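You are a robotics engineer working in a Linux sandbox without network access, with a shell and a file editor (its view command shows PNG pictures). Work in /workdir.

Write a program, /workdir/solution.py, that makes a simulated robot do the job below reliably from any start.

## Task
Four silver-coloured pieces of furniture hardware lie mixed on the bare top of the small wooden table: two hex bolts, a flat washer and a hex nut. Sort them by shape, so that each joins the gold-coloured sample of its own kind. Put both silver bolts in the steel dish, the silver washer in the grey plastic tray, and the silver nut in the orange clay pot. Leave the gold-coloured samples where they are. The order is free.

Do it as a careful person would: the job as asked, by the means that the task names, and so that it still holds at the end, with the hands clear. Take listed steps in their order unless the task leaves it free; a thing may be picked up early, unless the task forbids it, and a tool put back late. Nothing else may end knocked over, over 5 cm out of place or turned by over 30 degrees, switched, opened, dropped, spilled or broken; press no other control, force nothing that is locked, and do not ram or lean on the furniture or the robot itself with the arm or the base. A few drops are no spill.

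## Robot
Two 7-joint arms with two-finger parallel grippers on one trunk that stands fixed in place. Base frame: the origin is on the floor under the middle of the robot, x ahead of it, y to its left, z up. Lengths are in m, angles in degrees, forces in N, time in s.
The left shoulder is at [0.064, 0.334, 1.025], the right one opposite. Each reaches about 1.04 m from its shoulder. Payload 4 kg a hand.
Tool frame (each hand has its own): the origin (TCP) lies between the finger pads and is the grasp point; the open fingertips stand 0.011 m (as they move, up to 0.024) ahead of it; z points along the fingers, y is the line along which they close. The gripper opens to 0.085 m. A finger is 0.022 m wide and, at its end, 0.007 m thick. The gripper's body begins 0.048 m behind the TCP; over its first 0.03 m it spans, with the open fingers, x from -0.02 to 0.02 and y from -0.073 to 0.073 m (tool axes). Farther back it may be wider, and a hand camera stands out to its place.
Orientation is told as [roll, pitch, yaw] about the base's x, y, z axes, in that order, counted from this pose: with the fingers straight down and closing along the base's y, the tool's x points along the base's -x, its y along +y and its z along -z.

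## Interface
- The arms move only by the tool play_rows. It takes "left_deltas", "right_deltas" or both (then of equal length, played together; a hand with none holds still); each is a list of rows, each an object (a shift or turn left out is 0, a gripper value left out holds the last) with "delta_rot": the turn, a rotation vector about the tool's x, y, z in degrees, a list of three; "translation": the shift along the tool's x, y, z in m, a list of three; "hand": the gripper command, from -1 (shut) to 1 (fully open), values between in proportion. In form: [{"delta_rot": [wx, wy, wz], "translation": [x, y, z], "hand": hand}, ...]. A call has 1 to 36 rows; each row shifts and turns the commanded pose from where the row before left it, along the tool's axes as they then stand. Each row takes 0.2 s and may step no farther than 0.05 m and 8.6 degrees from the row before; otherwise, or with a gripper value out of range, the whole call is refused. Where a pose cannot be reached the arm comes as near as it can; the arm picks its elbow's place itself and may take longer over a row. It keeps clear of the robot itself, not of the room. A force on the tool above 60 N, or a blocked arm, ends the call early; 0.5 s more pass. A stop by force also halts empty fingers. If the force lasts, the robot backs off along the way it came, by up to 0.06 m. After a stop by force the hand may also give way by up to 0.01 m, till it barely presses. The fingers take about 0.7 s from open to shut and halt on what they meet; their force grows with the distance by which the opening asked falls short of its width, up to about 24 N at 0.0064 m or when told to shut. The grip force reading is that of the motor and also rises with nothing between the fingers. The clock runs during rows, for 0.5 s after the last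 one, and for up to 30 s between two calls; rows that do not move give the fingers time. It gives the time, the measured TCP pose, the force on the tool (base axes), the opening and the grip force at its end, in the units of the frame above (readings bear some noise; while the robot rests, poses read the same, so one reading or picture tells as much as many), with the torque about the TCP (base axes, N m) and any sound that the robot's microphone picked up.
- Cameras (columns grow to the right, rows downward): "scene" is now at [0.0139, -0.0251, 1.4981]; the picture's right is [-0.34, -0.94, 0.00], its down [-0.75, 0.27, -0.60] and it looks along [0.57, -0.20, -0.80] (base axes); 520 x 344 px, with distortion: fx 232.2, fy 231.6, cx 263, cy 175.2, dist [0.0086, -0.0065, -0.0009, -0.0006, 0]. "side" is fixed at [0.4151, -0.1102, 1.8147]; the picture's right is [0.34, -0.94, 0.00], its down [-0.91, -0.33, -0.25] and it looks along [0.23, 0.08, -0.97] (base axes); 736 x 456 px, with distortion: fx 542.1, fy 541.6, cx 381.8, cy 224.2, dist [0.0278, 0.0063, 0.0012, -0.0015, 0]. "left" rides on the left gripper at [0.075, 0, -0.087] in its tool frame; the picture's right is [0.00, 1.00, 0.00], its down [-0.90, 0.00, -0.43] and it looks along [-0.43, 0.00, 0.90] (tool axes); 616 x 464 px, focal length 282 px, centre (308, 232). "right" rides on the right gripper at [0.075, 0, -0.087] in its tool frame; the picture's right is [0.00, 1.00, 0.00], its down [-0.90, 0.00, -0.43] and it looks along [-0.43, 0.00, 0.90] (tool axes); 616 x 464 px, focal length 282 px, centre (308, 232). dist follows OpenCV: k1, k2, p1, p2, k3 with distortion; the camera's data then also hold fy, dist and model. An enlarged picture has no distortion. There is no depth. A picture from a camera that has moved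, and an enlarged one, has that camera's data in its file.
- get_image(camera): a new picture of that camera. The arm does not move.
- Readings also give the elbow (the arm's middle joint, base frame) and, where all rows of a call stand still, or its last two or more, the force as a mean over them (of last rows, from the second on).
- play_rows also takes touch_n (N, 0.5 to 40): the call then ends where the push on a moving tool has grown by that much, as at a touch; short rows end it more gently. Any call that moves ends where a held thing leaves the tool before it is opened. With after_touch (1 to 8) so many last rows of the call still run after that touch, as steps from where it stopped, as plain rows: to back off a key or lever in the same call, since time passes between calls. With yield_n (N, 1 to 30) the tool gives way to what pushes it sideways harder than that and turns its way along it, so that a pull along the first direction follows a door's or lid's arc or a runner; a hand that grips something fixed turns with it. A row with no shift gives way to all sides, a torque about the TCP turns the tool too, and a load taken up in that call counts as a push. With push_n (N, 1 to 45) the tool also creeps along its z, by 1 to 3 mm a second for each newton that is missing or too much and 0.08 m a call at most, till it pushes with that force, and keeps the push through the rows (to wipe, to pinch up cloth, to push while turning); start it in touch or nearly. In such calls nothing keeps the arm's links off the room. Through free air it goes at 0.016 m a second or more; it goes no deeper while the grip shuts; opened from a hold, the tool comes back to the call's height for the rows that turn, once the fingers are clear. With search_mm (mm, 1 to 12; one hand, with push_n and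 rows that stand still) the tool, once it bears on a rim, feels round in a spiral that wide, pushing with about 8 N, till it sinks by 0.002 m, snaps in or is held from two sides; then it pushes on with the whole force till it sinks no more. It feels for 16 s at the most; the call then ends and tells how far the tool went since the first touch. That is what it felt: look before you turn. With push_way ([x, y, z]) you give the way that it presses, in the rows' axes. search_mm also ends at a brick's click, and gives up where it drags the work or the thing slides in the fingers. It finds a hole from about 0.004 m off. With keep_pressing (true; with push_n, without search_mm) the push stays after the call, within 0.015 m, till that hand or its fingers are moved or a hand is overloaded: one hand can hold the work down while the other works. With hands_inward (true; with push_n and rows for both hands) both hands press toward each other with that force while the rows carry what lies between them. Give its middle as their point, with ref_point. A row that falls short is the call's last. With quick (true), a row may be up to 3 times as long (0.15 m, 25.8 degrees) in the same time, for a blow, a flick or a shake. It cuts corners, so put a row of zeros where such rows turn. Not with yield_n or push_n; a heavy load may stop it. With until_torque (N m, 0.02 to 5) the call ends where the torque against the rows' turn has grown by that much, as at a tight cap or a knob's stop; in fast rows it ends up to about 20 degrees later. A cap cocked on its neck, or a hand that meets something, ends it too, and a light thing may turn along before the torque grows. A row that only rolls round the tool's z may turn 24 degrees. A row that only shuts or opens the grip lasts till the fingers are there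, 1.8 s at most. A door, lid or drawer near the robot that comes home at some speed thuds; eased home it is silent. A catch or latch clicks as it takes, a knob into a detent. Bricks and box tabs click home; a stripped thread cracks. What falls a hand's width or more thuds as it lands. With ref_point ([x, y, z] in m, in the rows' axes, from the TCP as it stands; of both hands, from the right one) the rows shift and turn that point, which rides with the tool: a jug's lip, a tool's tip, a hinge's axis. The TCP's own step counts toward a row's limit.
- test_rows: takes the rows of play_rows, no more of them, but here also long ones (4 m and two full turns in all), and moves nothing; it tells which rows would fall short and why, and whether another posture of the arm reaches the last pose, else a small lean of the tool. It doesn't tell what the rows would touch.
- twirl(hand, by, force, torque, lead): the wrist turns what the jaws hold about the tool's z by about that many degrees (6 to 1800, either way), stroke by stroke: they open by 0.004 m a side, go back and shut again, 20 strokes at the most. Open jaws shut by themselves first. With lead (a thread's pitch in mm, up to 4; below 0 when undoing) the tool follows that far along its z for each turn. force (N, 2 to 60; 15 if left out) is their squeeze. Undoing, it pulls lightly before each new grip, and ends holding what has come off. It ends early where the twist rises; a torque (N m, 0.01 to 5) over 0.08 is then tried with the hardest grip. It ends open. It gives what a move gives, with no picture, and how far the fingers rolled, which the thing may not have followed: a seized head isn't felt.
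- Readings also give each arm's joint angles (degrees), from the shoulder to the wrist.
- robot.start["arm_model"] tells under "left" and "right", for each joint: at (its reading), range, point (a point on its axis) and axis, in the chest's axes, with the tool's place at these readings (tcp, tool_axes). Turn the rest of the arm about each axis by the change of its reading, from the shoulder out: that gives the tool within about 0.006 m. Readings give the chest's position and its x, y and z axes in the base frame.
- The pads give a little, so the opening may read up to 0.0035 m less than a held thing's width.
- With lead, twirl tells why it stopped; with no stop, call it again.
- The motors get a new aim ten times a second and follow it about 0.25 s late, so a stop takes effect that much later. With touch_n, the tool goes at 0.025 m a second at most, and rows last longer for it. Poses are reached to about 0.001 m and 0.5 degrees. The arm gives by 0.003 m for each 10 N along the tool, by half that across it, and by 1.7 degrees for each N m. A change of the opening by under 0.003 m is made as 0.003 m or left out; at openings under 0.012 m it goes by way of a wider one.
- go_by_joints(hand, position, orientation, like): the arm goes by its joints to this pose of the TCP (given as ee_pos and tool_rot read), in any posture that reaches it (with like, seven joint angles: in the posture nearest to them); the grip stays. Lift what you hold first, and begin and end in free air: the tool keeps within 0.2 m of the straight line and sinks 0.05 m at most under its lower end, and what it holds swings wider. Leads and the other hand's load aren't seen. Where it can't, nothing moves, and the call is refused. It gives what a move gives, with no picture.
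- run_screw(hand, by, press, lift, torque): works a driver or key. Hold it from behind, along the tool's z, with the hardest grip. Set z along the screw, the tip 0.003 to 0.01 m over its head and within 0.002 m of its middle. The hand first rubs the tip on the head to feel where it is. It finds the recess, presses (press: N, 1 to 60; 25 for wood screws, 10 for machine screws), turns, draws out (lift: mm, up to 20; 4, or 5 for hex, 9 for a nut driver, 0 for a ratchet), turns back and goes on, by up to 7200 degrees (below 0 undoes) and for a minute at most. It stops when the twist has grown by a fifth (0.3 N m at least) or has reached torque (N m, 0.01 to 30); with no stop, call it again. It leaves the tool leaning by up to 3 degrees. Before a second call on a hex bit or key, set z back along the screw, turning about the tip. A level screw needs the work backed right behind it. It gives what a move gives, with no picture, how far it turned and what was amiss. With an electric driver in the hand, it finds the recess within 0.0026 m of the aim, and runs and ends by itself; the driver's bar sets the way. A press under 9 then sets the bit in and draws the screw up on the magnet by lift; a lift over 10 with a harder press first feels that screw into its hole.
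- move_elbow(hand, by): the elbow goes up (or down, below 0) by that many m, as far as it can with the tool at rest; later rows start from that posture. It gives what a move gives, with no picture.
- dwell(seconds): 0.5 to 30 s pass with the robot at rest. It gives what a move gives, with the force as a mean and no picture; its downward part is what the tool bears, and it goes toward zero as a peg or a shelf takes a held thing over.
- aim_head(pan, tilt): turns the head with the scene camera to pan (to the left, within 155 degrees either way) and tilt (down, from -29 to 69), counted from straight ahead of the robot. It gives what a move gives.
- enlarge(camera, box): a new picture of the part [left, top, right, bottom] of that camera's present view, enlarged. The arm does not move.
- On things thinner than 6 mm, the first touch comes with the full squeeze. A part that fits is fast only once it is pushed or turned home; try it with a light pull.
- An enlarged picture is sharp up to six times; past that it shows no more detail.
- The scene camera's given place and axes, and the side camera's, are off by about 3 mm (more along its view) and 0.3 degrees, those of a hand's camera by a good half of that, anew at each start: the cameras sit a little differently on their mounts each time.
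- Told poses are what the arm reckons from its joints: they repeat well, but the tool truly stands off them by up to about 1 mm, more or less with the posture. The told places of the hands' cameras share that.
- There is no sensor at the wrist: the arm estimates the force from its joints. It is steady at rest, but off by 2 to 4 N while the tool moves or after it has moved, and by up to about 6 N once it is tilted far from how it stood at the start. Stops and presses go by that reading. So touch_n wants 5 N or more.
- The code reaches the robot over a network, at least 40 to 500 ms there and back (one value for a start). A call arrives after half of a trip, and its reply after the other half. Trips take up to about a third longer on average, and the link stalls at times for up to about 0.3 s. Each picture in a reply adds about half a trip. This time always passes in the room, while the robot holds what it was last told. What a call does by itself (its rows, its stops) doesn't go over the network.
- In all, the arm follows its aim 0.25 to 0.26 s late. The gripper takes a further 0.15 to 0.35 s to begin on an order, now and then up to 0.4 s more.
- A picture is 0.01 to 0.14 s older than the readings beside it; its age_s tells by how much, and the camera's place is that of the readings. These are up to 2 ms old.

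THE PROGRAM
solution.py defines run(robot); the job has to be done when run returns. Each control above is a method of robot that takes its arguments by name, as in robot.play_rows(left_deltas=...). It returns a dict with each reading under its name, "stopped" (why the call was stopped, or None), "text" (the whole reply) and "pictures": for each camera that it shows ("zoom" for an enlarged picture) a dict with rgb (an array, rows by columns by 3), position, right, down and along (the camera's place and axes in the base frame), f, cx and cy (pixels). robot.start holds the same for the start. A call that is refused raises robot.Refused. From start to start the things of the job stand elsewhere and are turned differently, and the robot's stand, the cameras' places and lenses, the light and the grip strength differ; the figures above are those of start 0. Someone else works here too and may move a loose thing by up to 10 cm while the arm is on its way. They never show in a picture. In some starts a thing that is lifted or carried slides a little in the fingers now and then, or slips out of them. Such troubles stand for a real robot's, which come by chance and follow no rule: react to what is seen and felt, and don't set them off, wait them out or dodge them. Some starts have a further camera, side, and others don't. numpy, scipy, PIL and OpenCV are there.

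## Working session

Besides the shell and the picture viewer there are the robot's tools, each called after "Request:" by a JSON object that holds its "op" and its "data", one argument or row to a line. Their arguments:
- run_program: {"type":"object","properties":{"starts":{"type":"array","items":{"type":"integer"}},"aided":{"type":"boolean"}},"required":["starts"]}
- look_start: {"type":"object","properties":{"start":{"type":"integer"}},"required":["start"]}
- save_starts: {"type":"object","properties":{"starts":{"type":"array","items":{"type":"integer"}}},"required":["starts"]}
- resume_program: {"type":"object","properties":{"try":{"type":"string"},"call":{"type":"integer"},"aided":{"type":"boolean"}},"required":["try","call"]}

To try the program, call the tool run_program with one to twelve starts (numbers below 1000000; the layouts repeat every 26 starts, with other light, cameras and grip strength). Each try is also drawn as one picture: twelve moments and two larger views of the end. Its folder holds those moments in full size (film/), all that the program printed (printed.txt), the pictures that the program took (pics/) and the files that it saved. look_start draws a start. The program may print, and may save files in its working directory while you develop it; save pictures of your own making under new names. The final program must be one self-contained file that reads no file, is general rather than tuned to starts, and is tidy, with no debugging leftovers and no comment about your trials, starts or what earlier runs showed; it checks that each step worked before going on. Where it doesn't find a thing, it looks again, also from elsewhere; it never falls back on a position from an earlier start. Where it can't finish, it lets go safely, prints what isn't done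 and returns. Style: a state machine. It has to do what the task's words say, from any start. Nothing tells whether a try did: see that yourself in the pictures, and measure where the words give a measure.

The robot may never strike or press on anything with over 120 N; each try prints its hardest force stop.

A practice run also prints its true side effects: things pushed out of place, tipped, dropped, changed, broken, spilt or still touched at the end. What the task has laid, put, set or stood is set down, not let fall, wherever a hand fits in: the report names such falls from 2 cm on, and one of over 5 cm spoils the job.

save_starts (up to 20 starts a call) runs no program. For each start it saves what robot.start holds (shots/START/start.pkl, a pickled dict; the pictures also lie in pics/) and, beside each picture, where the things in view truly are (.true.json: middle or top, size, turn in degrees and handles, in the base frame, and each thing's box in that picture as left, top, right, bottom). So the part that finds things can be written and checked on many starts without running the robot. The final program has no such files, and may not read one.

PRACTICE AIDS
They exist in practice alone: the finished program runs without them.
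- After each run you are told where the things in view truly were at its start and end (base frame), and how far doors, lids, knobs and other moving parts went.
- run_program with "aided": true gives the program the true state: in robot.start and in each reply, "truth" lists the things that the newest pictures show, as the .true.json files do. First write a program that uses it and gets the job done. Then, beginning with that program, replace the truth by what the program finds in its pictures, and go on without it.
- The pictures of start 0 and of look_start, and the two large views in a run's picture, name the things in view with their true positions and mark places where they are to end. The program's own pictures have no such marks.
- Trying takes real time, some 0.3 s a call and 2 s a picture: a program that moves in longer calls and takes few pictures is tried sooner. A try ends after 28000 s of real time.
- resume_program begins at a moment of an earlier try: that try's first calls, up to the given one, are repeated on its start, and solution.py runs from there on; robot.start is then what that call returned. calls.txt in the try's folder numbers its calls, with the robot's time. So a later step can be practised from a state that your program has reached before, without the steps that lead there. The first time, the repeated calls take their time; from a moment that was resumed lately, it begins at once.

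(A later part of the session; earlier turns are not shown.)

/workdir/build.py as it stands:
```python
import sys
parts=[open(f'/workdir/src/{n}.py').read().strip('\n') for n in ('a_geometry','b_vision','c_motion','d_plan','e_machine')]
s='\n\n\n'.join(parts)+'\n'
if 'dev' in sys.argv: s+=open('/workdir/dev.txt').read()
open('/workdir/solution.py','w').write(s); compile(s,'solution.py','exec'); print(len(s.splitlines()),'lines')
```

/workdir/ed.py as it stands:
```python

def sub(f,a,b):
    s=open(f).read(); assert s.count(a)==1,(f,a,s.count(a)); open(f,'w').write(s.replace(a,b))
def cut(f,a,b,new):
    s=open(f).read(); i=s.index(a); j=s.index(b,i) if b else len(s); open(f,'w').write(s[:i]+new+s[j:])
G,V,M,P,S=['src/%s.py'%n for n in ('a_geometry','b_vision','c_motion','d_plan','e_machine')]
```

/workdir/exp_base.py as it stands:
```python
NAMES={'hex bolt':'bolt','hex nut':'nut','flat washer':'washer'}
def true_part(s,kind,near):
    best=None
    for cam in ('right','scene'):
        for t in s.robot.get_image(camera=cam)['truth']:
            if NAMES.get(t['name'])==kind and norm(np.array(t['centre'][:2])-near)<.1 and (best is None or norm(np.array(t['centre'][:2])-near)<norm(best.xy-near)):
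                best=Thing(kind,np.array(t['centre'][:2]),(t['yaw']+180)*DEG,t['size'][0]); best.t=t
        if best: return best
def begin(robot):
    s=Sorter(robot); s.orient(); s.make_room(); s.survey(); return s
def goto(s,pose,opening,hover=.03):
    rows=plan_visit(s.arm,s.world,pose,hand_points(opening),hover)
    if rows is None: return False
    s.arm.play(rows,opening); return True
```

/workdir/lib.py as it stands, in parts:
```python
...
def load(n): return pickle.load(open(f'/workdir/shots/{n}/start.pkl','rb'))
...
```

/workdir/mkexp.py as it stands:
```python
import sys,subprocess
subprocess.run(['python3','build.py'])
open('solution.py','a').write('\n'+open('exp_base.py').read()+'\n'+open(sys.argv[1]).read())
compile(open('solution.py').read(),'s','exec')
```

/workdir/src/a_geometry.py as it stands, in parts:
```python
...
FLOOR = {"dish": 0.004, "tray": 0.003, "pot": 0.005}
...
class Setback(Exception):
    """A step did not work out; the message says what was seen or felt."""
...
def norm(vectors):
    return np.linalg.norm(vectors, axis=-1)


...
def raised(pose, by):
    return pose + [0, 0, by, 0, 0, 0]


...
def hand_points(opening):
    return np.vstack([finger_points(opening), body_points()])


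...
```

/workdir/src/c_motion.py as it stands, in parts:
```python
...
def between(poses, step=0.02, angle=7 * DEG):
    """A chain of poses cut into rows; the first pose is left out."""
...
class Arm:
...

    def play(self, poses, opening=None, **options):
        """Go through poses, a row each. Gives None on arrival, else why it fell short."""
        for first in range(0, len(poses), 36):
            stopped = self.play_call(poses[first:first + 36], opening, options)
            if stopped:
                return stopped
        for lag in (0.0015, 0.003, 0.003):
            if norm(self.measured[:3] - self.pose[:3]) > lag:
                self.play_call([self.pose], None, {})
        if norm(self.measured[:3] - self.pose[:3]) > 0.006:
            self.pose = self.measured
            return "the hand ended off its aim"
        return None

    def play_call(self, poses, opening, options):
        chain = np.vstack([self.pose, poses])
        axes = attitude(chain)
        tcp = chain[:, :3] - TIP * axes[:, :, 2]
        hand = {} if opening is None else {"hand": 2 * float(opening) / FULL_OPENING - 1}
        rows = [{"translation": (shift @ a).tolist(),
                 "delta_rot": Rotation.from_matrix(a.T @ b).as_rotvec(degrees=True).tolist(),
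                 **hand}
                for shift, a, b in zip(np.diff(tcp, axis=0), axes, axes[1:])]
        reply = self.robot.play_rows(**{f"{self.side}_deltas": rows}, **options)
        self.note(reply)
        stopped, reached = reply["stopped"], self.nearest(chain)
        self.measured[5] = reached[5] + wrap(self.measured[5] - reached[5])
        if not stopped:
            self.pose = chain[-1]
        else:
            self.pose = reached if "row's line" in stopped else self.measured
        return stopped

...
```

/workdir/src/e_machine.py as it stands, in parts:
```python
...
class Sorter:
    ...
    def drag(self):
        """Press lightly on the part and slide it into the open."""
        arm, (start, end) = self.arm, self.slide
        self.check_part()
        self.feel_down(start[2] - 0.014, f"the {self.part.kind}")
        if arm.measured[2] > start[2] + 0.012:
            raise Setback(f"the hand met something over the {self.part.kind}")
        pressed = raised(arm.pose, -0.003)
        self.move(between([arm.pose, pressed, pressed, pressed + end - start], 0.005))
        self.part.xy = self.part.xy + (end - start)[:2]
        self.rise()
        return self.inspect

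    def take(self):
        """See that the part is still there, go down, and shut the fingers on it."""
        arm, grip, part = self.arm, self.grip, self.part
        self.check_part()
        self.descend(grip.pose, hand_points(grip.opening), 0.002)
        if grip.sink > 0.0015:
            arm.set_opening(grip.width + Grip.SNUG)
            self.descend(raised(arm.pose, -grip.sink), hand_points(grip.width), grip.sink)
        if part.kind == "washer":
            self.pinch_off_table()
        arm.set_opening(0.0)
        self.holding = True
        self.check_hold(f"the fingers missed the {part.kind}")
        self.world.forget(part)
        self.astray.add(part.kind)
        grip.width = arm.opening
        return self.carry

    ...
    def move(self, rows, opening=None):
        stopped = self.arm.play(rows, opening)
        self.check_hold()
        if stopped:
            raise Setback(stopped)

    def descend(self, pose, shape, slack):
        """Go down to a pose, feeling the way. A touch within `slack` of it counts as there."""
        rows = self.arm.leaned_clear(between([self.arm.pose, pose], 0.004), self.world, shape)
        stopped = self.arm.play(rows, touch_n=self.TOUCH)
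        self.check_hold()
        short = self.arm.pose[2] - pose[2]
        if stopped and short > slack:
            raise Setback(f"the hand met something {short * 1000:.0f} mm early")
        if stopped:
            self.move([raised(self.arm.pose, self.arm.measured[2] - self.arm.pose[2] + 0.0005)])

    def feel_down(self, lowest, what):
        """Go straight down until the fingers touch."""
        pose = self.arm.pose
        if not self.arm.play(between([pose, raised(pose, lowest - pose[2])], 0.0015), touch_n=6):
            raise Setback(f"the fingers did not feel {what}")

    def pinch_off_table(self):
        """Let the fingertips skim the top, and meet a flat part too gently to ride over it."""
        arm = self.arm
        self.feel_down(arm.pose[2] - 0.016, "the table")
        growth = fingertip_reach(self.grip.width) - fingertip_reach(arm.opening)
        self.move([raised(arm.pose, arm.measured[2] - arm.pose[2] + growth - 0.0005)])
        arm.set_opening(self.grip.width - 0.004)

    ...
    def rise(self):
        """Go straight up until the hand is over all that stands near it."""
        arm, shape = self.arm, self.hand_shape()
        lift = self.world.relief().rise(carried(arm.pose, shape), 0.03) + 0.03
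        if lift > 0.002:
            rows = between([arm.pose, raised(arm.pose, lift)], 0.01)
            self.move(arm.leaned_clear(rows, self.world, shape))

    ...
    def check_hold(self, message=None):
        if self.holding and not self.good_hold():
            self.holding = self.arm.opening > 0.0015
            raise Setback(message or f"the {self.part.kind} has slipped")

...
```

```bash
cd /workdir && grep -rh "as much as was asked" runs/00[345]*/printed.txt | head -2 | cut -c1-500; cat > exp3.py <<'E'
def run(robot):
    s=begin(robot); arm=s.arm
    pc=arm.play_call
    def logged(poses,opening,options):
        r=pc(poses,opening,options)
        print(len(poses),options or '',((arm.measured-arm.pose)*[1e3,1e3,1e3,57,57,57]).round(1),'z%.4f'%arm.measured[2],r or ''); return r
    arm.play_call=logged
    s.looks={k:None for k in FLOOR}
    s.part=max(s.world.parts,key=lambda p:p.xy[1])
    st=s.inspect
    for _ in range(6):
        print(st.__name__)
        try: st=st()
        except Setback as e: print(e); s.part.xy=s.part.xy+(s.slide[1]-s.slide[0])[:2]; s.rise(); st=s.inspect
E
python3 mkexp.py exp3.py
```

```text
[ 0.55 -0.17  0.81] -> [0.5507, -0.1707, 0.8209] [0.0, -0.1, -150.0] [7.8, 43.4, -16.8, 89.1, 15.1, 49.9, 0.0] [0.5, 3.3, 1.5] 0.0499 0.1 stopped in row 7 (right hand): the force on the tool changed by as much as was asked; the commanded pose now lies on the row's line, as far along as the tool got 33.6
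['t: 33.6', "stopped in row 7 (right hand): the force on the tool changed by as much as was asked; the commanded pose now lies on the row's line, as far along as the tool got"]
1644 lines
```

Request:
{"op": "run_program", "data": {
  "starts": [19],
  "aided": true
}}

```text
start 19: the program ran to its end; ended at 76 s after 39 calls; force stops 0; side effects: bolt is still touched; picture: runs/014_start19/film.png
truly, at the start (base frame, m): hex bolt middle [0.543, 0.357, 0.81], turned 76.0 degrees; steel parts dish middle [0.469, 0.22, 0.816], turned -90.0 degrees; hex bolt middle [0.267, 0.131, 0.808], turned -51.0 degrees; flat washer middle [0.457, 0.127, 0.801], turned -92.0 degrees; mini paint tray middle [0.499, 0.01, 0.817], turned -90.0 degrees; hex nut middle [0.43, -0.082, 0.806], turned 108.0 degrees; clay pot middle [0.469, 0.36, 0.839], turned -90.0 degrees; flat washer middle [0.539, 0.01, 0.804], turned -90.0 degrees; hex bolt middle [0.469, 0.22, 0.814], turned -90.0 degrees; hex nut middle [0.469, 0.36, 0.811], turned -90.0 degrees; gas alarm test key middle [0.712, 0.17, 1.23], slid to -0.0 (shut 0.0, open 0.004)
truly, at the end (base frame, m): hex bolt middle [0.589, 0.183, 0.81], turned 76.0 degrees; steel parts dish middle [0.469, 0.22, 0.816], turned -90.0 degrees; hex bolt middle [0.267, 0.131, 0.808], turned -51.0 degrees; flat washer middle [0.457, 0.127, 0.801], turned -92.0 degrees; mini paint tray middle [0.499, 0.01, 0.817], turned -90.0 degrees; hex nut middle [0.43, -0.082, 0.806], turned 108.0 degrees; clay pot middle [0.469, 0.36, 0.839], turned -90.0 degrees; hex bolt middle [0.469, 0.22, 0.814], turned -90.0 degrees; flat washer middle [0.539, 0.01, 0.804], turned -90.0 degrees; hex nut middle [0.469, 0.36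, 0.811], turned -90.0 degrees; gas alarm test key middle [0.712, 0.17, 1.23], slid to -0.0 (shut 0.0, open 0.004)
truly, parts that move: gas alarm test key slides from 0 (shut) to 4 (open) mm: -0 at the start, -0 to -0 on the way, -0 at the end
inspect
23  [-0.8 -0.1 -0.6 -0.2 -0.1 -0. ] z0.9102 
approach
13  [-0.3  0.   1.2 -0.1  0.   0. ] z0.8685 
drag
36 {'touch_n': 6} [ 0.3  1.9 -0.3 -0.1  0.1  0.1] z0.8140 
7 {'touch_n': 6} [ 0.2  2.7 -0.  -0.1  0.1  0.1] z0.8137 stopped in row 5 (right hand): the force on the tool changed by as much as was asked; the commanded pose now lies on the row's line, as far along as the tool got
36  [ 1.1  4.   3.1  0.2 -0.2  0.1] z0.8138 
2  [ 0.2  4.2  3.1  0.2 -0.1  0.2] z0.8138 
1  [ 0.2  4.2  3.1  0.2 -0.1  0.2] z0.8138 
1  [ 0.2  4.2  3.1  0.2 -0.1  0.2] z0.8138 
1  [ 0.2  4.2  3.1  0.2 -0.1  0.2] z0.8138 
5  [-0.8  2.6 -1.8 -0.1  0.1  0.1] z0.8520 
1  [-0.7  2.5 -2.9 -0.1  0.1  0.1] z0.8509 
1  [-0.7  2.5 -2.8 -0.1  0.1  0.1] z0.8510 
1  [-0.7  2.5 -2.7 -0.1  0.1  0.1] z0.8511 
inspect
12  [-0.3  2.4 -1.9 -0.   0.1 -0.1] z0.8913 
1  [-0.3  2.4 -3.1  0.   0.1  0. ] z0.8901 
1  [-0.3  2.4 -3.  -0.   0.1 -0.1] z0.8902 
1  [-0.3  2.4 -3.  -0.   0.1 -0.1] z0.8902 
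approach
9  [-0.8  2.8 -3.1  0.2 -0.1  0.2] z0.8338 
1  [-0.7  2.6 -3.2  0.2 -0.1  0.1] z0.8337 
1  [-0.7  2.6 -3.2  0.2 -0.1  0.1] z0.8337 
1  [-0.8  2.6 -3.3  0.2 -0.1  0.1] z0.8336 
take
9 {'touch_n': 7} [-1.   2.7 -1.6 -0.  -0.2  0.1] z0.8004 
1  [-1.   2.7 -1.6 -0.  -0.2  0.1] z0.8004 
1  [-1.   2.7 -1.6 -0.  -0.2  0.1] z0.8004 
1  [-1.   2.7 -1.6 -0.  -0.2  0.1] z0.8004 
1  [-1.6  3.5 -0.8  0.1 -0.1  0.2] z0.8012 
1  [-1.6  3.5 -0.8  0.1 -0.1  0.2] z0.8012 
1  [-1.6  3.5 -0.8  0.1 -0.1  0.2] z0.8012 
1  [-1.6  3.5 -0.8  0.1 -0.1  0.2] z0.8012
```

```bash
cd /workdir && cat > t1.py <<'E'
from ed import *
cut(M,'    def play(self, poses','    def play_call','''    def play(self, poses, opening=None, **options):
        """Go through poses, a row each. Gives why the robot stopped early, or None."""
        for first in range(0, len(poses), 36):
            stopped = self.play_call(poses[first:first + 36], opening, options)
            if stopped:
                return stopped
        return None

    def lag(self):
        return norm(self.measured[:3] - self.pose[:3])

    def settle(self, tolerance=0.0014):
        """Come to rest in free air, and give how far from its aim the hand then is.
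        A stop can shift the robot's own aim unseen, so the measured pose has the last word."""
        for limit in (tolerance, 0.003, 0.005):
            if self.lag() > limit:
                self.play([self.pose])
        lag = self.lag()
        if lag > tolerance:
            self.pose = self.measured
        return lag

''')
sub(S,'''        stopped = self.arm.play(rows, opening)
        self.check_hold()
        if stopped:
            raise Setback(stopped)
''','''        """Go through free air."""
        stopped = self.arm.play(rows, opening)
        lag = self.arm.settle()
        self.check_hold()
        if stopped or lag > 0.012:
            raise Setback(stopped or "the hand ended off its aim")
''')
sub(S,'''            self.move([raised(self.arm.pose, self.arm.measured[2] - self.arm.pose[2] + 0.0005)])
''','''            self.arm.play([raised(self.arm.pose, 0.0005)])
''')
sub(S,'''        self.move([raised(arm.pose, arm.measured[2] - arm.pose[2] + growth - 0.0005)])
''','''        arm.play([raised(arm.pose, growth - 0.0005)])
''')
cut(S,'''        self.feel_down(start[2] - 0.014''','''        self.part.xy = self.part.xy +''','''        self.descend(raised(start, 0.004), hand_points(0.0), 0.008)
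        self.feel_down(f"the {self.part.kind}")
        pressed = raised(arm.pose, -0.003)
        stopped = arm.play(between([arm.pose, pressed, pressed, pressed + end - start], 0.005))
        if stopped:
            raise Setback(stopped)
''')
cut(S,'    def feel_down(self','    def pinch_off','''    def feel_down(self, what):
        """Go a short way straight down, until the fingers touch."""
        pose = self.arm.pose
        if not self.arm.play(between([pose, raised(pose, -0.02)], 0.001), touch_n=6):
            raise Setback(f"the fingers did not feel {what}")

''')
sub(S,'self.feel_down(arm.pose[2] - 0.016, "the table")','self.feel_down("the table")')
sub(S,'''        if grip.sink > 0.0015:''','''        if arm.settle(0.001) > 0.001:
            arm.play([grip.pose])
        if grip.sink > 0.0015:''')
E
python3 t1.py && python3 build.py dev
```

```text
1710 lines
```

Request:
{"op": "run_program", "data": {
  "starts": [2,5,6,8,9,10,11,12]
}}

```text
start 2: the program ran to its end; ended at 197 s after 99 calls; force stops 0; side effects: none; picture: runs/015_start2/film.png
truly, at the start (base frame, m): hex bolt middle [0.666, 0.018, 0.81], turned 31.0 degrees; steel parts dish middle [0.78, -0.125, 0.816], turned -90.0 degrees; hex bolt middle [0.53, -0.364, 0.808], turned 12.0 degrees; flat washer middle [0.588, -0.233, 0.801], turned 159.0 degrees; mini paint tray middle [0.81, -0.335, 0.817], turned -90.0 degrees; hex nut middle [0.72, -0.242, 0.806], turned -165.0 degrees; clay pot middle [0.78, 0.015, 0.839], turned -90.0 degrees; furnace service switch middle [0.262, 0.265, 0.865], turned to 25.0 degrees (shut -25.0, open 25.0); furnace mode dial middle [0.3, 0.41, 0.86], turned to 0.0 degrees (shut 0.0, open 120.0)
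truly, at the end (base frame, m): hex bolt middle [0.807, -0.127, 0.814], turned 85.0 degrees; steel parts dish middle [0.78, -0.125, 0.816], turned -90.0 degrees; hex bolt middle [0.772, -0.136, 0.813], turned -78.0 degrees; flat washer middle [0.792, -0.337, 0.804], turned -7.0 degrees; mini paint tray middle [0.81, -0.335, 0.817], turned -90.0 degrees; hex nut middle [0.787, 0.024, 0.824], turned -80.0 degrees; clay pot middle [0.78, 0.013, 0.839], turned -88.0 degrees; gas alarm test key middle [0.962, -0.13, 1.23], slid to -0.0 (shut 0.0, open 0.004); hex bolt middle [0.781, -0.125, 0.814], turned -89.0 degrees
truly, parts that move: furnace service switch turns from -25 (shut) to 25 (open) degrees: 25 at the start, 25 to 25 on the way, 25 at the end; furnace mode dial turns from 0 (shut) to 120 (open) degrees: 0 at the start, 0 to 0 on the way, 0 at the end; gas alarm test key slides from 0 (shut) to 4 (open) mm: -0 at the start, -0 to -0 on the way, -0 at the end
A bolt is in the dish.
A washer is in the tray.
A nut is in the pot.
A bolt is in the dish.
Done: all four parts were seen in their vessels.

start 5: the program ran to its end; ended at 236 s after 96 calls; force stops 0; side effects: none; picture: runs/015_start5/film.png
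truly, at the start (base frame, m): hex bolt middle [0.663, 0.074, 0.81], turned -130.0 degrees; steel parts dish middle [0.86, -0.03, 0.816], turned -90.0 degrees; hex bolt middle [0.656, -0.171, 0.808], turned 124.0 degrees; flat washer middle [0.652, -0.241, 0.801], turned 120.0 degrees; mini paint tray middle [0.89, -0.24, 0.817], turned -90.0 degrees; hex nut middle [0.566, -0.157, 0.806], turned -4.0 degrees; clay pot middle [0.86, 0.11, 0.839], turned -90.0 degrees; furnace service switch middle [0.262, 0.315, 0.865], turned to 25.0 degrees (shut -25.0, open 25.0); furnace mode dial middle [0.3, 0.46, 0.86], turned to 0.0 degrees (shut 0.0, open 120.0)
truly, at the end (base frame, m): hex bolt middle [0.886, -0.026, 0.814], turned 86.0 degrees; steel parts dish middle [0.86, -0.03, 0.816], turned -90.0 degrees; hex bolt middle [0.843, -0.038, 0.812], turned -73.0 degrees; flat washer middle [0.87, -0.24, 0.804], turned 97.0 degrees; mini paint tray middle [0.89, -0.24, 0.817], turned -90.0 degrees; hex nut middle [0.857, 0.112, 0.824], turned 50.0 degrees; clay pot middle [0.86, 0.11, 0.839], turned -90.0 degrees; gas alarm test key middle [0.962, -0.08, 1.23], slid to -0.0 (shut 0.0, open 0.004)
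truly, parts that move: furnace service switch turns from -25 (shut) to 25 (open) degrees: 25 at the start, 25 to 25 on the way, 25 at the end; furnace mode dial turns from 0 (shut) to 120 (open) degrees: 0 at the start, 0 to 0 on the way, 0 at the end; gas alarm test key slides from 0 (shut) to 4 (open) mm: -0 at the start, -0 to -0 on the way, -0 at the end
A nut is in the pot.
A washer is in the tray.
A bolt is in the dish.
A bolt is in the dish.
Done: all four parts were seen in their vessels.

start 6: the program ran to its end; ended at 204 s after 89 calls; force stops 0; side effects: none; picture: runs/015_start6/film.png
truly, at the start (base frame, m): hex bolt middle [0.549, 0.121, 0.81], turned -131.0 degrees; steel parts dish middle [0.717, -0.03, 0.816], turned -90.0 degrees; hex bolt middle [0.623, 0.045, 0.808], turned 178.0 degrees; flat washer middle [0.672, -0.13, 0.801], turned -153.0 degrees; mini paint tray middle [0.747, -0.24, 0.817], turned -90.0 degrees; hex nut middle [0.596, -0.24, 0.806], turned 5.0 degrees; clay pot middle [0.717, 0.11, 0.839], turned -90.0 degrees; furnace service switch middle [0.262, 0.315, 0.865], turned to 25.0 degrees (shut -25.0, open 25.0); furnace mode dial middle [0.3, 0.46, 0.86], turned to 0.0 degrees (shut 0.0, open 120.0); hex nut middle [0.717, 0.11, 0.811], turned -90.0 degrees
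truly, at the end (base frame, m): hex bolt middle [0.689, -0.027, 0.814], turned 91.0 degrees; steel parts dish middle [0.717, -0.03, 0.816], turned -90.0 degrees; hex bolt middle [0.736, -0.03, 0.812], turned 88.0 degrees; flat washer middle [0.726, -0.239, 0.804], turned 13.0 degrees; mini paint tray middle [0.747, -0.24, 0.817], turned -90.0 degrees; hex nut middle [0.715, 0.11, 0.824], turned 38.0 degrees; clay pot middle [0.717, 0.11, 0.839], turned -90.0 degrees; gas alarm test key middle [0.962, -0.08, 1.23], slid to -0.0 (shut 0.0, open 0.004); hex bolt middle [0.717, -0.03, 0.814], turned -90.0 degrees
truly, parts that move: furnace service switch turns from -25 (shut) to 25 (open) degrees: 25 at the start, 25 to 25 on the way, 25 at the end; furnace mode dial turns from 0 (shut) to 120 (open) degrees: 0 at the start, 0 to 0 on the way, 0 at the end; gas alarm test key slides from 0 (shut) to 4 (open) mm: -0 at the start, -0 to -0 on the way, -0 at the end
A nut is in the pot.
A washer is in the tray.
A bolt is in the dish.
A bolt is in the dish.
Done: all four parts were seen in their vessels.

start 8: the program ran to its end; ended at 329 s after 158 calls; force stops 0; side effects: flat washer was let fall 4 cm into its place; picture: runs/015_start8/film.png
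truly, at the start (base frame, m): hex bolt middle [0.618, 0.115, 0.81], turned -163.0 degrees; steel parts dish middle [0.702, -0.03, 0.816], turned -90.0 degrees; hex bolt middle [0.519, -0.118, 0.808], turned -84.0 degrees; flat washer middle [0.603, 0.028, 0.801], turned -159.0 degrees; mini paint tray middle [0.732, -0.24, 0.817], turned -90.0 degrees; hex nut middle [0.549, -0.212, 0.806], turned -127.0 degrees; clay pot middle [0.702, 0.11, 0.839], turned -90.0 degrees; furnace service switch middle [0.262, 0.315, 0.865], turned to 25.0 degrees (shut -25.0, open 25.0); hex nut middle [0.702, 0.11, 0.811], turned -90.0 degrees; furnace mode dial middle [0.3, 0.46, 0.86], turned to 0.0 degrees (shut 0.0, open 120.0); hex bolt middle [0.702, -0.03, 0.814], turned -90.0 degrees
truly, at the end (base frame, m): hex bolt middle [0.719, -0.031, 0.813], turned 91.0 degrees; steel parts dish middle [0.702, -0.03, 0.816], turned -90.0 degrees; hex bolt middle [0.677, -0.029, 0.811], turned 91.0 degrees; flat washer middle [0.714, -0.236, 0.804], turned 51.0 degrees; mini paint tray middle [0.732, -0.24, 0.817], turned -90.0 degrees; hex nut middle [0.7, 0.107, 0.824], turned -85.0 degrees; clay pot middle [0.702, 0.109, 0.839], turned -89.0 degrees; hex bolt middle [0.702, -0.03, 0.814], turned -90.0 degrees
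truly, parts that move: furnace service switch turns from -25 (shut) to 25 (open) degrees: 25 at the start, 25 to 25 on the way, 25 at the end; furnace mode dial turns from 0 (shut) to 120 (open) degrees: 0 at the start, 0 to 0 on the way, 0 at the end; gas alarm test key slides from 0 (shut) to 4 (open) mm: -0 at the start, -0 to -0 on the way, -0 at the end
A nut is in the pot.
take: the bolt is not where it was
carry: the bolt has slipped
carry: the washer has slipped
recover: the washer has slipped
A washer is in the tray.
carry: the bolt has slipped
carry: the bolt has slipped
A bolt is in the dish.
A bolt is in the dish.
Done: all four parts were seen in their vessels.

start 9: the program ran to its end; ended at 106 s after 51 calls; force stops 0; side effects: pressed on post with the arm or base; picture: runs/015_start9/film.png
truly, at the start (base frame, m): hex bolt middle [0.569, 0.18, 0.81], turned -164.0 degrees; steel parts dish middle [0.676, -0.03, 0.816], turned -90.0 degrees; hex bolt middle [0.516, -0.294, 0.808], turned 105.0 degrees; flat washer middle [0.533, -0.051, 0.801], turned 38.0 degrees; mini paint tray middle [0.706, -0.24, 0.817], turned -90.0 degrees; hex nut middle [0.659, -0.344, 0.806], turned -128.0 degrees; clay pot middle [0.676, 0.11, 0.839], turned -90.0 degrees; furnace service switch middle [0.262, 0.315, 0.865], turned to 25.0 degrees (shut -25.0, open 25.0); flat washer middle [0.746, -0.24, 0.804], turned -90.0 degrees
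truly, at the end (base frame, m): hex bolt middle [0.569, 0.18, 0.81], turned -164.0 degrees; steel parts dish middle [0.676, -0.03, 0.816], turned -90.0 degrees; hex bolt middle [0.516, -0.294, 0.808], turned 105.0 degrees; flat washer middle [0.533, -0.051, 0.801], turned 38.0 degrees; mini paint tray middle [0.706, -0.24, 0.817], turned -90.0 degrees; hex nut middle [0.659, -0.344, 0.806], turned -128.0 degrees; clay pot middle [0.676, 0.11, 0.839], turned -90.0 degrees
truly, parts that move: furnace service switch turns from -25 (shut) to 25 (open) degrees: 25 at the start, 25 to 25 on the way, 25 at the end; furnace mode dial turns from 0 (shut) to 120 (open) degrees: 0 at the start, 0 to 0 on the way, 0 at the end
make_room: the right arm did not reach its posture
make_room: the right arm did not reach its posture
make_room: the right arm did not reach its posture
make_room: the right arm did not reach its posture
make_room: the right arm did not reach its posture
make_room: the right arm did not reach its posture
make_room: the right arm did not reach its posture
make_room: the right arm did not reach its posture
make_room: the right arm did not reach its posture
make_room: the right arm did not reach its posture
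make_room: the right arm did not reach its posture
make_room: the right arm did not reach its posture
make_room: the right arm did not reach its posture
make_room: the right arm did not reach its posture
make_room: the right arm did not reach its posture
make_room: the right arm did not reach its posture
make_room: the right arm did not reach its posture
Not done: 2 bolt not seen in the dish.
Not done: 1 washer not seen in the tray.
Not done: 1 nut not seen in the pot.

start 10: the program ran to its end; ended at 173 s after 91 calls; force stops 0; side effects: none; picture: runs/015_start10/film.png
truly, at the start (base frame, m): hex bolt middle [0.682, 0.144, 0.81], turned 2.0 degrees; steel parts dish middle [0.78, 0.013, 0.816], turned -90.0 degrees; hex bolt middle [0.558, 0.007, 0.808], turned -143.0 degrees; flat washer middle [0.675, 0.009, 0.801], turned 18.0 degrees; mini paint tray middle [0.81, -0.197, 0.817], turned -90.0 degrees; hex nut middle [0.757, -0.329, 0.806], turned -73.0 degrees; clay pot middle [0.78, 0.153, 0.839], turned -90.0 degrees; furnace service switch middle [0.262, 0.315, 0.865], turned to 25.0 degrees (shut -25.0, open 25.0)
truly, at the end (base frame, m): hex bolt middle [0.804, 0.011, 0.814], turned 72.0 degrees; steel parts dish middle [0.78, 0.013, 0.816], turned -90.0 degrees; hex bolt middle [0.762, 0.006, 0.812], turned -73.0 degrees; flat washer middle [0.791, -0.195, 0.804], turned -133.0 degrees; mini paint tray middle [0.81, -0.197, 0.817], turned -90.0 degrees; hex nut middle [0.78, 0.147, 0.824], turned -20.0 degrees; clay pot middle [0.779, 0.154, 0.839], turned -88.0 degrees; gas alarm test key middle [0.962, -0.08, 1.23], slid to -0.0 (shut 0.0, open 0.004)
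truly, parts that move: furnace service switch turns from -25 (shut) to 25 (open) degrees: 25 at the start, 25 to 25 on the way, 25 at the end; gas alarm test key slides from 0 (shut) to 4 (open) mm: -0 at the start, -0 to -0 on the way, -0 at the end
A bolt is in the dish.
A nut is in the pot.
A washer is in the tray.
A bolt is in the dish.
Done: all four parts were seen in their vessels.

start 11: the program ran to its end; ended at 201 s after 104 calls; force stops 0; side effects: none; picture: runs/015_start11/film.png
truly, at the start (base frame, m): hex bolt middle [0.57, 0.093, 0.81], turned 176.0 degrees; steel parts dish middle [0.698, -0.08, 0.816], turned -90.0 degrees; hex bolt middle [0.558, -0.399, 0.808], turned -140.0 degrees; flat washer middle [0.564, -0.097, 0.801], turned -110.0 degrees; mini paint tray middle [0.728, -0.29, 0.817], turned -90.0 degrees; hex nut middle [0.565, -0.275, 0.806], turned -50.0 degrees; clay pot middle [0.698, 0.06, 0.839], turned -90.0 degrees; hex nut middle [0.698, 0.06, 0.811], turned -90.0 degrees; hex bolt middle [0.698, -0.08, 0.814], turned -90.0 degrees
truly, at the end (base frame, m): hex bolt middle [0.725, -0.081, 0.813], turned 85.0 degrees; steel parts dish middle [0.698, -0.08, 0.816], turned -90.0 degrees; hex bolt middle [0.675, -0.073, 0.812], turned 73.0 degrees; flat washer middle [0.708, -0.289, 0.804], turned 92.0 degrees; mini paint tray middle [0.728, -0.29, 0.817], turned -90.0 degrees; hex nut middle [0.697, 0.06, 0.824], turned -29.0 degrees; clay pot middle [0.698, 0.06, 0.839], turned -90.0 degrees; gas alarm test key middle [0.962, -0.13, 1.23], slid to -0.0 (shut 0.0, open 0.004); hex bolt middle [0.698, -0.08, 0.814], turned -90.0 degrees
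truly, parts that move: gas alarm test key slides from 0 (shut) to 4 (open) mm: -0 at the start, -0 to -0 on the way, -0 at the end
A bolt is in the dish.
take: the nut is not where it was
A nut is in the pot.
A washer is in the tray.
A bolt is in the dish.
Done: all four parts were seen in their vessels.

start 12: the program ran to its end; ended at 228 s after 118 calls; force stops 0; side effects: none; picture: runs/015_start12/film.png
truly, at the start (base frame, m): hex bolt middle [0.401, 0.367, 0.81], turned 178.0 degrees; steel parts dish middle [0.611, 0.27, 0.816], turned -90.0 degrees; hex bolt middle [0.35, 0.147, 0.808], turned 118.0 degrees; flat washer middle [0.369, 0.229, 0.801], turned -24.0 degrees; mini paint tray middle [0.641, 0.06, 0.817], turned -90.0 degrees; hex nut middle [0.468, 0.293, 0.806], turned 2.0 degrees; clay pot middle [0.611, 0.41, 0.839], turned -90.0 degrees; flat washer middle [0.681, 0.06, 0.804], turned -90.0 degrees; hex bolt middle [0.611, 0.27, 0.814], turned -90.0 degrees
truly, at the end (base frame, m): hex bolt middle [0.637, 0.264, 0.814], turned -101.0 degrees; steel parts dish middle [0.611, 0.27, 0.816], turned -90.0 degrees; hex bolt middle [0.599, 0.264, 0.812], turned -72.0 degrees; flat washer middle [0.622, 0.06, 0.804], turned 140.0 degrees; mini paint tray middle [0.641, 0.06, 0.817], turned -90.0 degrees; hex nut middle [0.608, 0.405, 0.824], turned 6.0 degrees; clay pot middle [0.611, 0.41, 0.839], turned -90.0 degrees
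A bolt is in the dish.
carry: the washer has slipped
recover: the washer has slipped
carry: the washer has slipped
A washer is in the tray.
A nut is in the pot.
A bolt is in the dish.
Done: all four parts were seen in their vessels.
```

```bash
cd /workdir; head -12 runs/015_start9/trace.txt | cut -c1-260; grep -B3 -A2 "left the tool" runs/015_start8/trace.txt runs/015_start12/trace.txt -h| cut -c1-150; python3 - <<'E'
from lib import load
import numpy as np
for n in range(40):
    s=load(n); print(n,np.round(s['right_joint angles']).astype(int),np.round(s['right_ee_pos'],2),np.round(s['left_joint angles']).astype(int),np.round(s['left_ee_pos'],2))
E
```

```text
orient t0 cpu0.3 p0 tip [ 0.432  -0.33    1.0902] tilt 0 j3 78 op 0.0851 
   stop: stopped (right hand): the arm was blocked (forearm on something outside); the commanded po F [-1.4  1.1  1.2]
make_room t12 cpu0.3 p0 tip [ 0.4024 -0.33    1.1622] tilt 10 j3 60 op 0.0851 [-66. -20.   1.  70.   2. 110. 141.] [101. -30.  60.  86.  30.  98. 107.]
recover t12 cpu0.0 p0 tip [ 0.4024 -0.33    1.1622] tilt 10 j3 60 op 0.0851 
   stop: stopped (right hand): the arm was blocked (forearm on something outside); the commanded po F [-0.4 -0.7  1.6]
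make_room t18 cpu0.4 p0 tip [ 0.398  -0.3225  1.1702] tilt 11 j3 57 op 0.0851 [-66. -20.   1.  70.   1. 110. 140.] [101. -31.  57.  86.  30.  99.  99.]
recover t18 cpu0.0 p0 tip [ 0.398  -0.3225  1.1702] tilt 11 j3 57 op 0.0851 
   stop: stopped (right hand): the arm was blocked (forearm on something outside); the commanded po F [0.  0.9 0.3]
make_room t24 cpu0.3 p0 tip [ 0.3915 -0.3169  1.1795] tilt 13 j3 54 op 0.0851 [-66. -20.   2.  70.   2. 110. 138.] [101. -32.  54.  86.  31. 100.  92.]
recover t24 cpu0.0 p0 tip [ 0.3915 -0.3169  1.1795] tilt 13 j3 54 op 0.0851 
   stop: stopped (right hand): the arm was blocked (forearm on something outside); the commanded po F [-0.4 -0.2  0.8]
make_room t30 cpu0.3 p0 tip [ 0.3846 -0.3111  1.1887] tilt 14 j3 50 op 0.0851 [-65. -20.   2.  70.   2. 110. 136.] [101. -32.  50.  86.  32. 101.  83.]
inspect t87 cpu0.6 p18 tip [ 0.4904 -0.1838  0.8924] tilt 15 j3 -4 op 0.0849 bolt(0.5386,-0.1700,92,L50) of 3
approach t94 cpu1.7 p18 tip [ 0.539  -0.1675  0.8346] tilt 0 j3 -22 op 0.0320 angles [272.   0.   0.] skew 0 cost 0.2 sink 0.0000
take t98 cpu0.0 p19 tip [ 0.5385 -0.1683  0.8012] tilt 0 j3 -21 op 0.0080 
   stop: stopped in row 9 (right hand): the held thing left the tool; the commanded pose is now the F [-1.4 -0.8 -1.1]
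carry t101 cpu0.2 p19 tip [ 0.5672 -0.1419  0.816 ] tilt 0 j3 -11 op 0.0000 
recover t103 cpu0.1 p19 tip [ 0.5671 -0.1412  0.8306] tilt 0 j3 -12 op 0.0129 
--
approach t124 cpu1.3 p24 tip [0.6008 0.0262 0.8339] tilt 0 j3 -6 op 0.0564 angles [210.   0.   0.] skew 0 cost 0.0 sink 0.0000
   stop: stopped in row 9 (right hand): the force on the tool changed by as much as was asked; the  F [-1.2 -1.2  0.1]
take t134 cpu0.1 p25 tip [0.6021 0.0258 0.7982] tilt 0 j3 -6 op 0.0391 
   stop: stopped in row 29 (right hand): the held thing left the tool; the commanded pose is now th F [ 0.1 -0.4 -2. ]
carry t140 cpu0.2 p25 tip [ 0.7051 -0.2352  0.8288] tilt 0 j3 30 op 0.0207 
recover t142 cpu0.1 p25 tip [ 0.7048 -0.2353  0.8628] tilt 0 j3 30 op 0.0000 
--
inspect t196 cpu0.6 p37 tip [0.5763 0.0788 0.8927] tilt 15 j3 -5 op 0.0851 bolt(0.6162,0.1122,16,L40) of 2
approach t201 cpu1.6 p37 tip [0.6136 0.1116 0.8356] tilt 0 j3 0 op 0.0315 angles [196.   0.   0.] skew 0 cost 0.0 sink 0.0000
take t207 cpu0.0 p38 tip [0.6133 0.1115 0.8011] tilt 0 j3 0 op 0.0097 
   stop: stopped in row 5 (right hand): the held thing left the tool; the commanded pose is now the F [-1.3 -1.  -0.9]
carry t209 cpu0.2 p38 tip [0.6138 0.1108 0.8578] tilt 0 j3 0 op 0.0000 
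recover t212 cpu0.1 p38 tip [0.6138 0.1108 0.9074] tilt 2 j3 0 op 0.0129 
--
inspect t223 cpu0.6 p41 tip [ 0.5092 -0.1452  0.8979] tilt 10 j3 6 op 0.0851 bolt(0.5523,-0.1533,72,L50) of 2
approach t230 cpu1.8 p41 tip [ 0.5527 -0.1513  0.836 ] tilt 0 j3 -18 op 0.0324 angles [252.   0.   0.] skew 0 cost 0.1 sink 0.0000
take t234 cpu0.0 p42 tip [ 0.5522 -0.1516  0.8011] tilt 0 j3 -17 op 0.0080 
   stop: stopped in row 9 (right hand): the held thing left the tool; the commanded pose is now the F [-1.4 -0.8 -0.5]
carry t237 cpu0.2 p42 tip [ 0.5815 -0.1237  0.8161] tilt 0 j3 -8 op 0.0000 
recover t239 cpu0.1 p42 tip [ 0.5818 -0.1239  0.8304] tilt 0 j3 -8 op 0.0129 
--
approach t72 cpu1.2 p14 tip [0.3693 0.2277 0.8337] tilt 0 j3 4 op 0.0563 angles [240.   0.   0.] skew 0 cost 0.0 sink 0.0000
   stop: stopped in row 8 (right hand): the force on the tool changed by as much as was asked; the  F [-2.9 -0.3  1.7]
take t80 cpu0.1 p15 tip [0.3695 0.2283 0.7987] tilt 0 j3 6 op 0.0395 
   stop: stopped in row 13 (right hand): the held thing left the tool; the commanded pose is now th F [0.3 1.  2.6]
carry t83 cpu0.2 p15 tip [0.4665 0.1629 0.8141] tilt 0 j3 18 op 0.0104 
recover t84 cpu0.1 p15 tip [0.4665 0.1627 0.8299] tilt 0 j3 18 op 0.0000 
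--
approach t102 cpu1.3 p18 tip [0.4351 0.1835 0.8345] tilt 0 j3 9 op 0.0563 angles [230.   0.   0.] skew 0 cost 0.0 sink 0.0000
   stop: stopped in row 9 (right hand): the force on the tool changed by as much as was asked; the  F [-1.7 -0.5  1.4]
take t110 cpu0.1 p19 tip [0.4342 0.1838 0.7988] tilt 0 j3 8 op 0.0381 
   stop: stopped in row 15 (right hand): the held thing left the tool; the commanded pose is now th F [-1.5  0.8  0.2]
carry t114 cpu0.2 p19 tip [0.5275 0.1212 0.8476] tilt 0 j3 24 op 0.0000 
recover t116 cpu0.1 p19 tip [0.5274 0.1207 0.8647] tilt 0 j3 24 op 0.0129 
0 [-33  16 -68  80  14  93 147] [ 0.4  -0.22  1.14] [ 41  13   1  75   0  92 140] [0.37 0.07 1.14]
1 [-48  33 -90  81  33  98 143] [ 0.45 -0.31  1.12] [ 36  11  -4  75   1  94 140] [0.37 0.08 1.15]
2 [110 -23  70  88  22 100 142] [ 0.36 -0.28  1.16] [ 18  20 -20  68   7  93 144] [0.45 0.1  1.13]
3 [-48  18 -85  86  18  92 144] [ 0.39 -0.25  1.13] [  2  17 -34  76  10  90 145] [0.44 0.15 1.12]
4 [-38  21 -80  82  21  94 140] [ 0.4  -0.22  1.13] [ -41    7   17   64   -2  109 -123] [0.27 0.61 1.24]
5 [-36  15 -69  82  14  92 148] [ 0.4  -0.23  1.14] [  2  18 -36  74  11  91 144] [0.44 0.14 1.12]
6 [-29  15 -64  78  14  95 147] [ 0.41 -0.21  1.15] [ -6  15 -40  78  10  90 147] [0.43 0.17 1.12]
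7 [120 -28  71  89  27 100 134] [ 0.38 -0.26  1.14] [ 13  22 -28  77  10  83 140] [0.45 0.09 1.07]
8 [-21  15 -56  78  12  93 147] [ 0.41 -0.2   1.14] [  6  15 -25  80   6  87 149] [0.43 0.16 1.1 ]
9 [122 -36  78  87  36  99 141] [ 0.43 -0.33  1.11] [ 28   8  -9  78   1  94 143] [0.36 0.12 1.15]
10 [ -5  14 -37  74   8  95 150] [ 0.42 -0.18  1.15] [ 32   6  -3  72   0 102 146] [0.35 0.13 1.2 ]
11 [113 -31  62  90  28 104 133] [ 0.35 -0.29  1.16] [ 14  19 -24  69   8  94 144] [0.45 0.12 1.13]
12 [ 48  22   0  75   0  83 132] [0.38 0.02 1.07] [ -28   -2   -7   81    0  102 -159] [0.33 0.43 1.2 ]
13 [ 27  -2   0  81   0 101 153] [ 0.32 -0.2   1.2 ] [ 30   6  -5  77   0  97 145] [0.35 0.13 1.17]
14 [-20  15 -54  80  12  91 148] [ 0.42 -0.2   1.13] [ 33   5   1  73   0 102 147] [0.35 0.14 1.2 ]
15 [-27  22 -69  86  20  86 138] [ 0.42 -0.19  1.09] [ 14  20 -24  75   8  87 143] [0.45 0.11 1.09]
16 [ -4  18 -41  82  12  85 144] [ 0.43 -0.16  1.09] [ 27   0  -3  82   0  97 151] [0.33 0.18 1.18]
17 [-39  21 -81  82  21  94 140] [ 0.4  -0.22  1.13] [  5  20 -34  78  11  86 142] [0.44 0.13 1.09]
18 [-43  30 -81  83  30  91 144] [ 0.46 -0.29  1.09] [ 41  14   0  72   0  95 139] [0.37 0.06 1.15]
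19 [ 43  18  -1  80   0  82 135] [ 0.38 -0.02  1.07] [ 55 -16  26 109   7  85 150] [0.27 0.26 1.1 ]
20 [ -4  15 -37  78   9  90 148] [ 0.43 -0.17  1.12] [ -9  17 -45  80  12  88 145] [0.43 0.17 1.11]
21 [ 41  14   0  73   0  93 139] [ 0.37 -0.06  1.14] [ 10  -1   3  81   0 100 172] [0.36 0.29 1.19]
22 [-22  15 -56  78  12  93 147] [ 0.41 -0.2   1.14] [ 27   8 -11  77   2  95 142] [0.36 0.11 1.16]
23 [ 34   1   4  80   0 100 150] [ 0.33 -0.17  1.19] [ 27   9 -12  72   2  99 142] [0.36 0.11 1.18]
24 [111 -22  71  85  21 102 143] [ 0.37 -0.28  1.18] [ 40  15  -2  64   0 101 138] [0.37 0.06 1.18]
25 [ 32  -2   5  82   0 100 152] [ 0.32 -0.19  1.19] [  9  20 -30  75  10  87 142] [0.44 0.12 1.1 ]
26 [118 -33  81  89  32  96 145] [ 0.43 -0.34  1.11] [ 17  22 -25  67   9  93 141] [0.45 0.09 1.12]
27 [111 -22  70  85  22 102 142] [ 0.37 -0.28  1.17] [ 19  22 -20  70   7  89 142] [0.45 0.08 1.1 ]
28 [  42   22   72   84  -21   89 -151] [ 0.47 -0.37  1.09] [ 28  11 -13  73   3  96 139] [0.37 0.09 1.16]
29 [-51  20 -91  83  20  97 143] [ 0.38 -0.25  1.15] [  8  16 -25  71   7  94 148] [0.43 0.15 1.14]
30 [-35  22 -79  84  22  92 138] [ 0.41 -0.21  1.12] [  5  13 -25  74   6  94 152] [0.43 0.17 1.15]
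31 [-46  22 -89  84  22  95 140] [ 0.39 -0.24  1.14] [ 30   9  -7  73   1  98 143] [0.36 0.11 1.18]
32 [-46  23 -89  88  23  91 138] [ 0.39 -0.24  1.11] [-10  18 -48  82  13  85 143] [0.43 0.17 1.09]
33 [-46  19 -85  79  19  99 144] [ 0.39 -0.24  1.16] [ 17  18 -16  77   5  86 147] [0.44 0.12 1.09]
34 [-43  29 -80  80  29  94 146] [ 0.46 -0.29  1.11] [ 29  10 -10  73   2  98 142] [0.36 0.1  1.17]
35 [-19  13 -51  73  10  98 150] [ 0.41 -0.21  1.17] [ 43  15   3  65  -1 100 140] [0.37 0.06 1.18]
36 [ 33   5   0  74   0 101 147] [ 0.35 -0.14  1.19] [ 25   3  -7  75   0 102 148] [0.34 0.16 1.2 ]
37 [124 -30  74  91  29  97 131] [ 0.38 -0.26  1.13] [ 39  10   1  78   0  92 142] [0.36 0.09 1.14]
38 [ 47  20   1  73   0  87 134] [0.38 0.   1.09] [ -28   -3   -5   81    0  102 -158] [0.33 0.44 1.2 ]
39 [131 -31  73  80  30 107 129] [ 0.39 -0.25  1.18] [ 37   6   3  78   0  96 146] [0.35 0.12 1.17]
```

View /workdir/runs/015_start9/film.png

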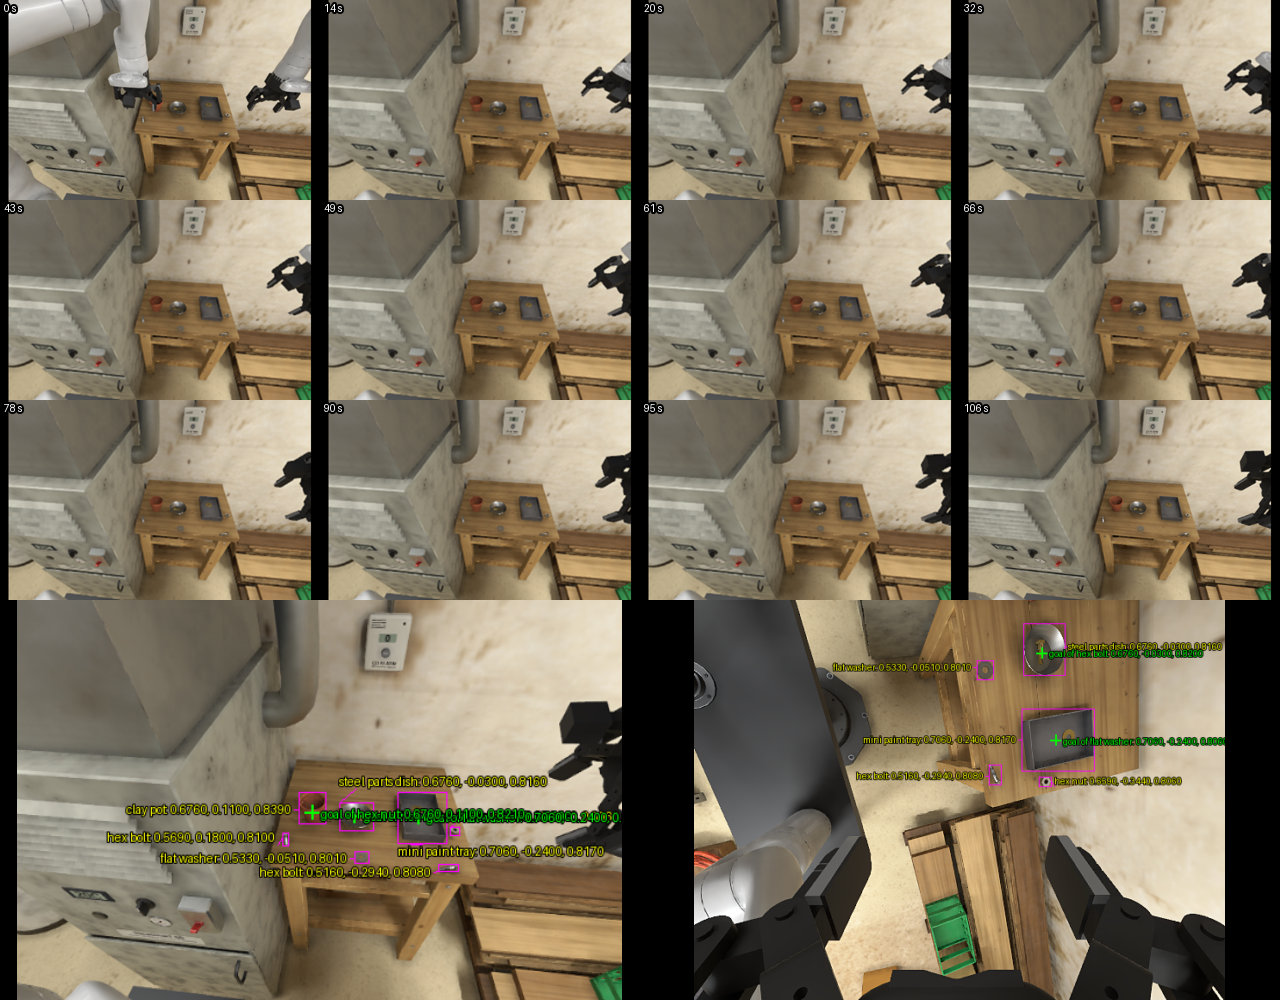

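```bash
cd /workdir && cat > solution.py <<'E'
import pickle
def run(robot):
    P=[]
    for pan,tilt in [(-45,10),(-95,10),(-145,10),(-95,55),(95,10),(145,10),(95,55)]:
        robot.aim_head(pan=pan,tilt=tilt); P.append(robot.get_image(camera='scene')['pictures']['scene'])
    pickle.dump(P,open('P.pkl','wb')); print(list(robot.start['pictures']))
E
```

```text
(no output)
```

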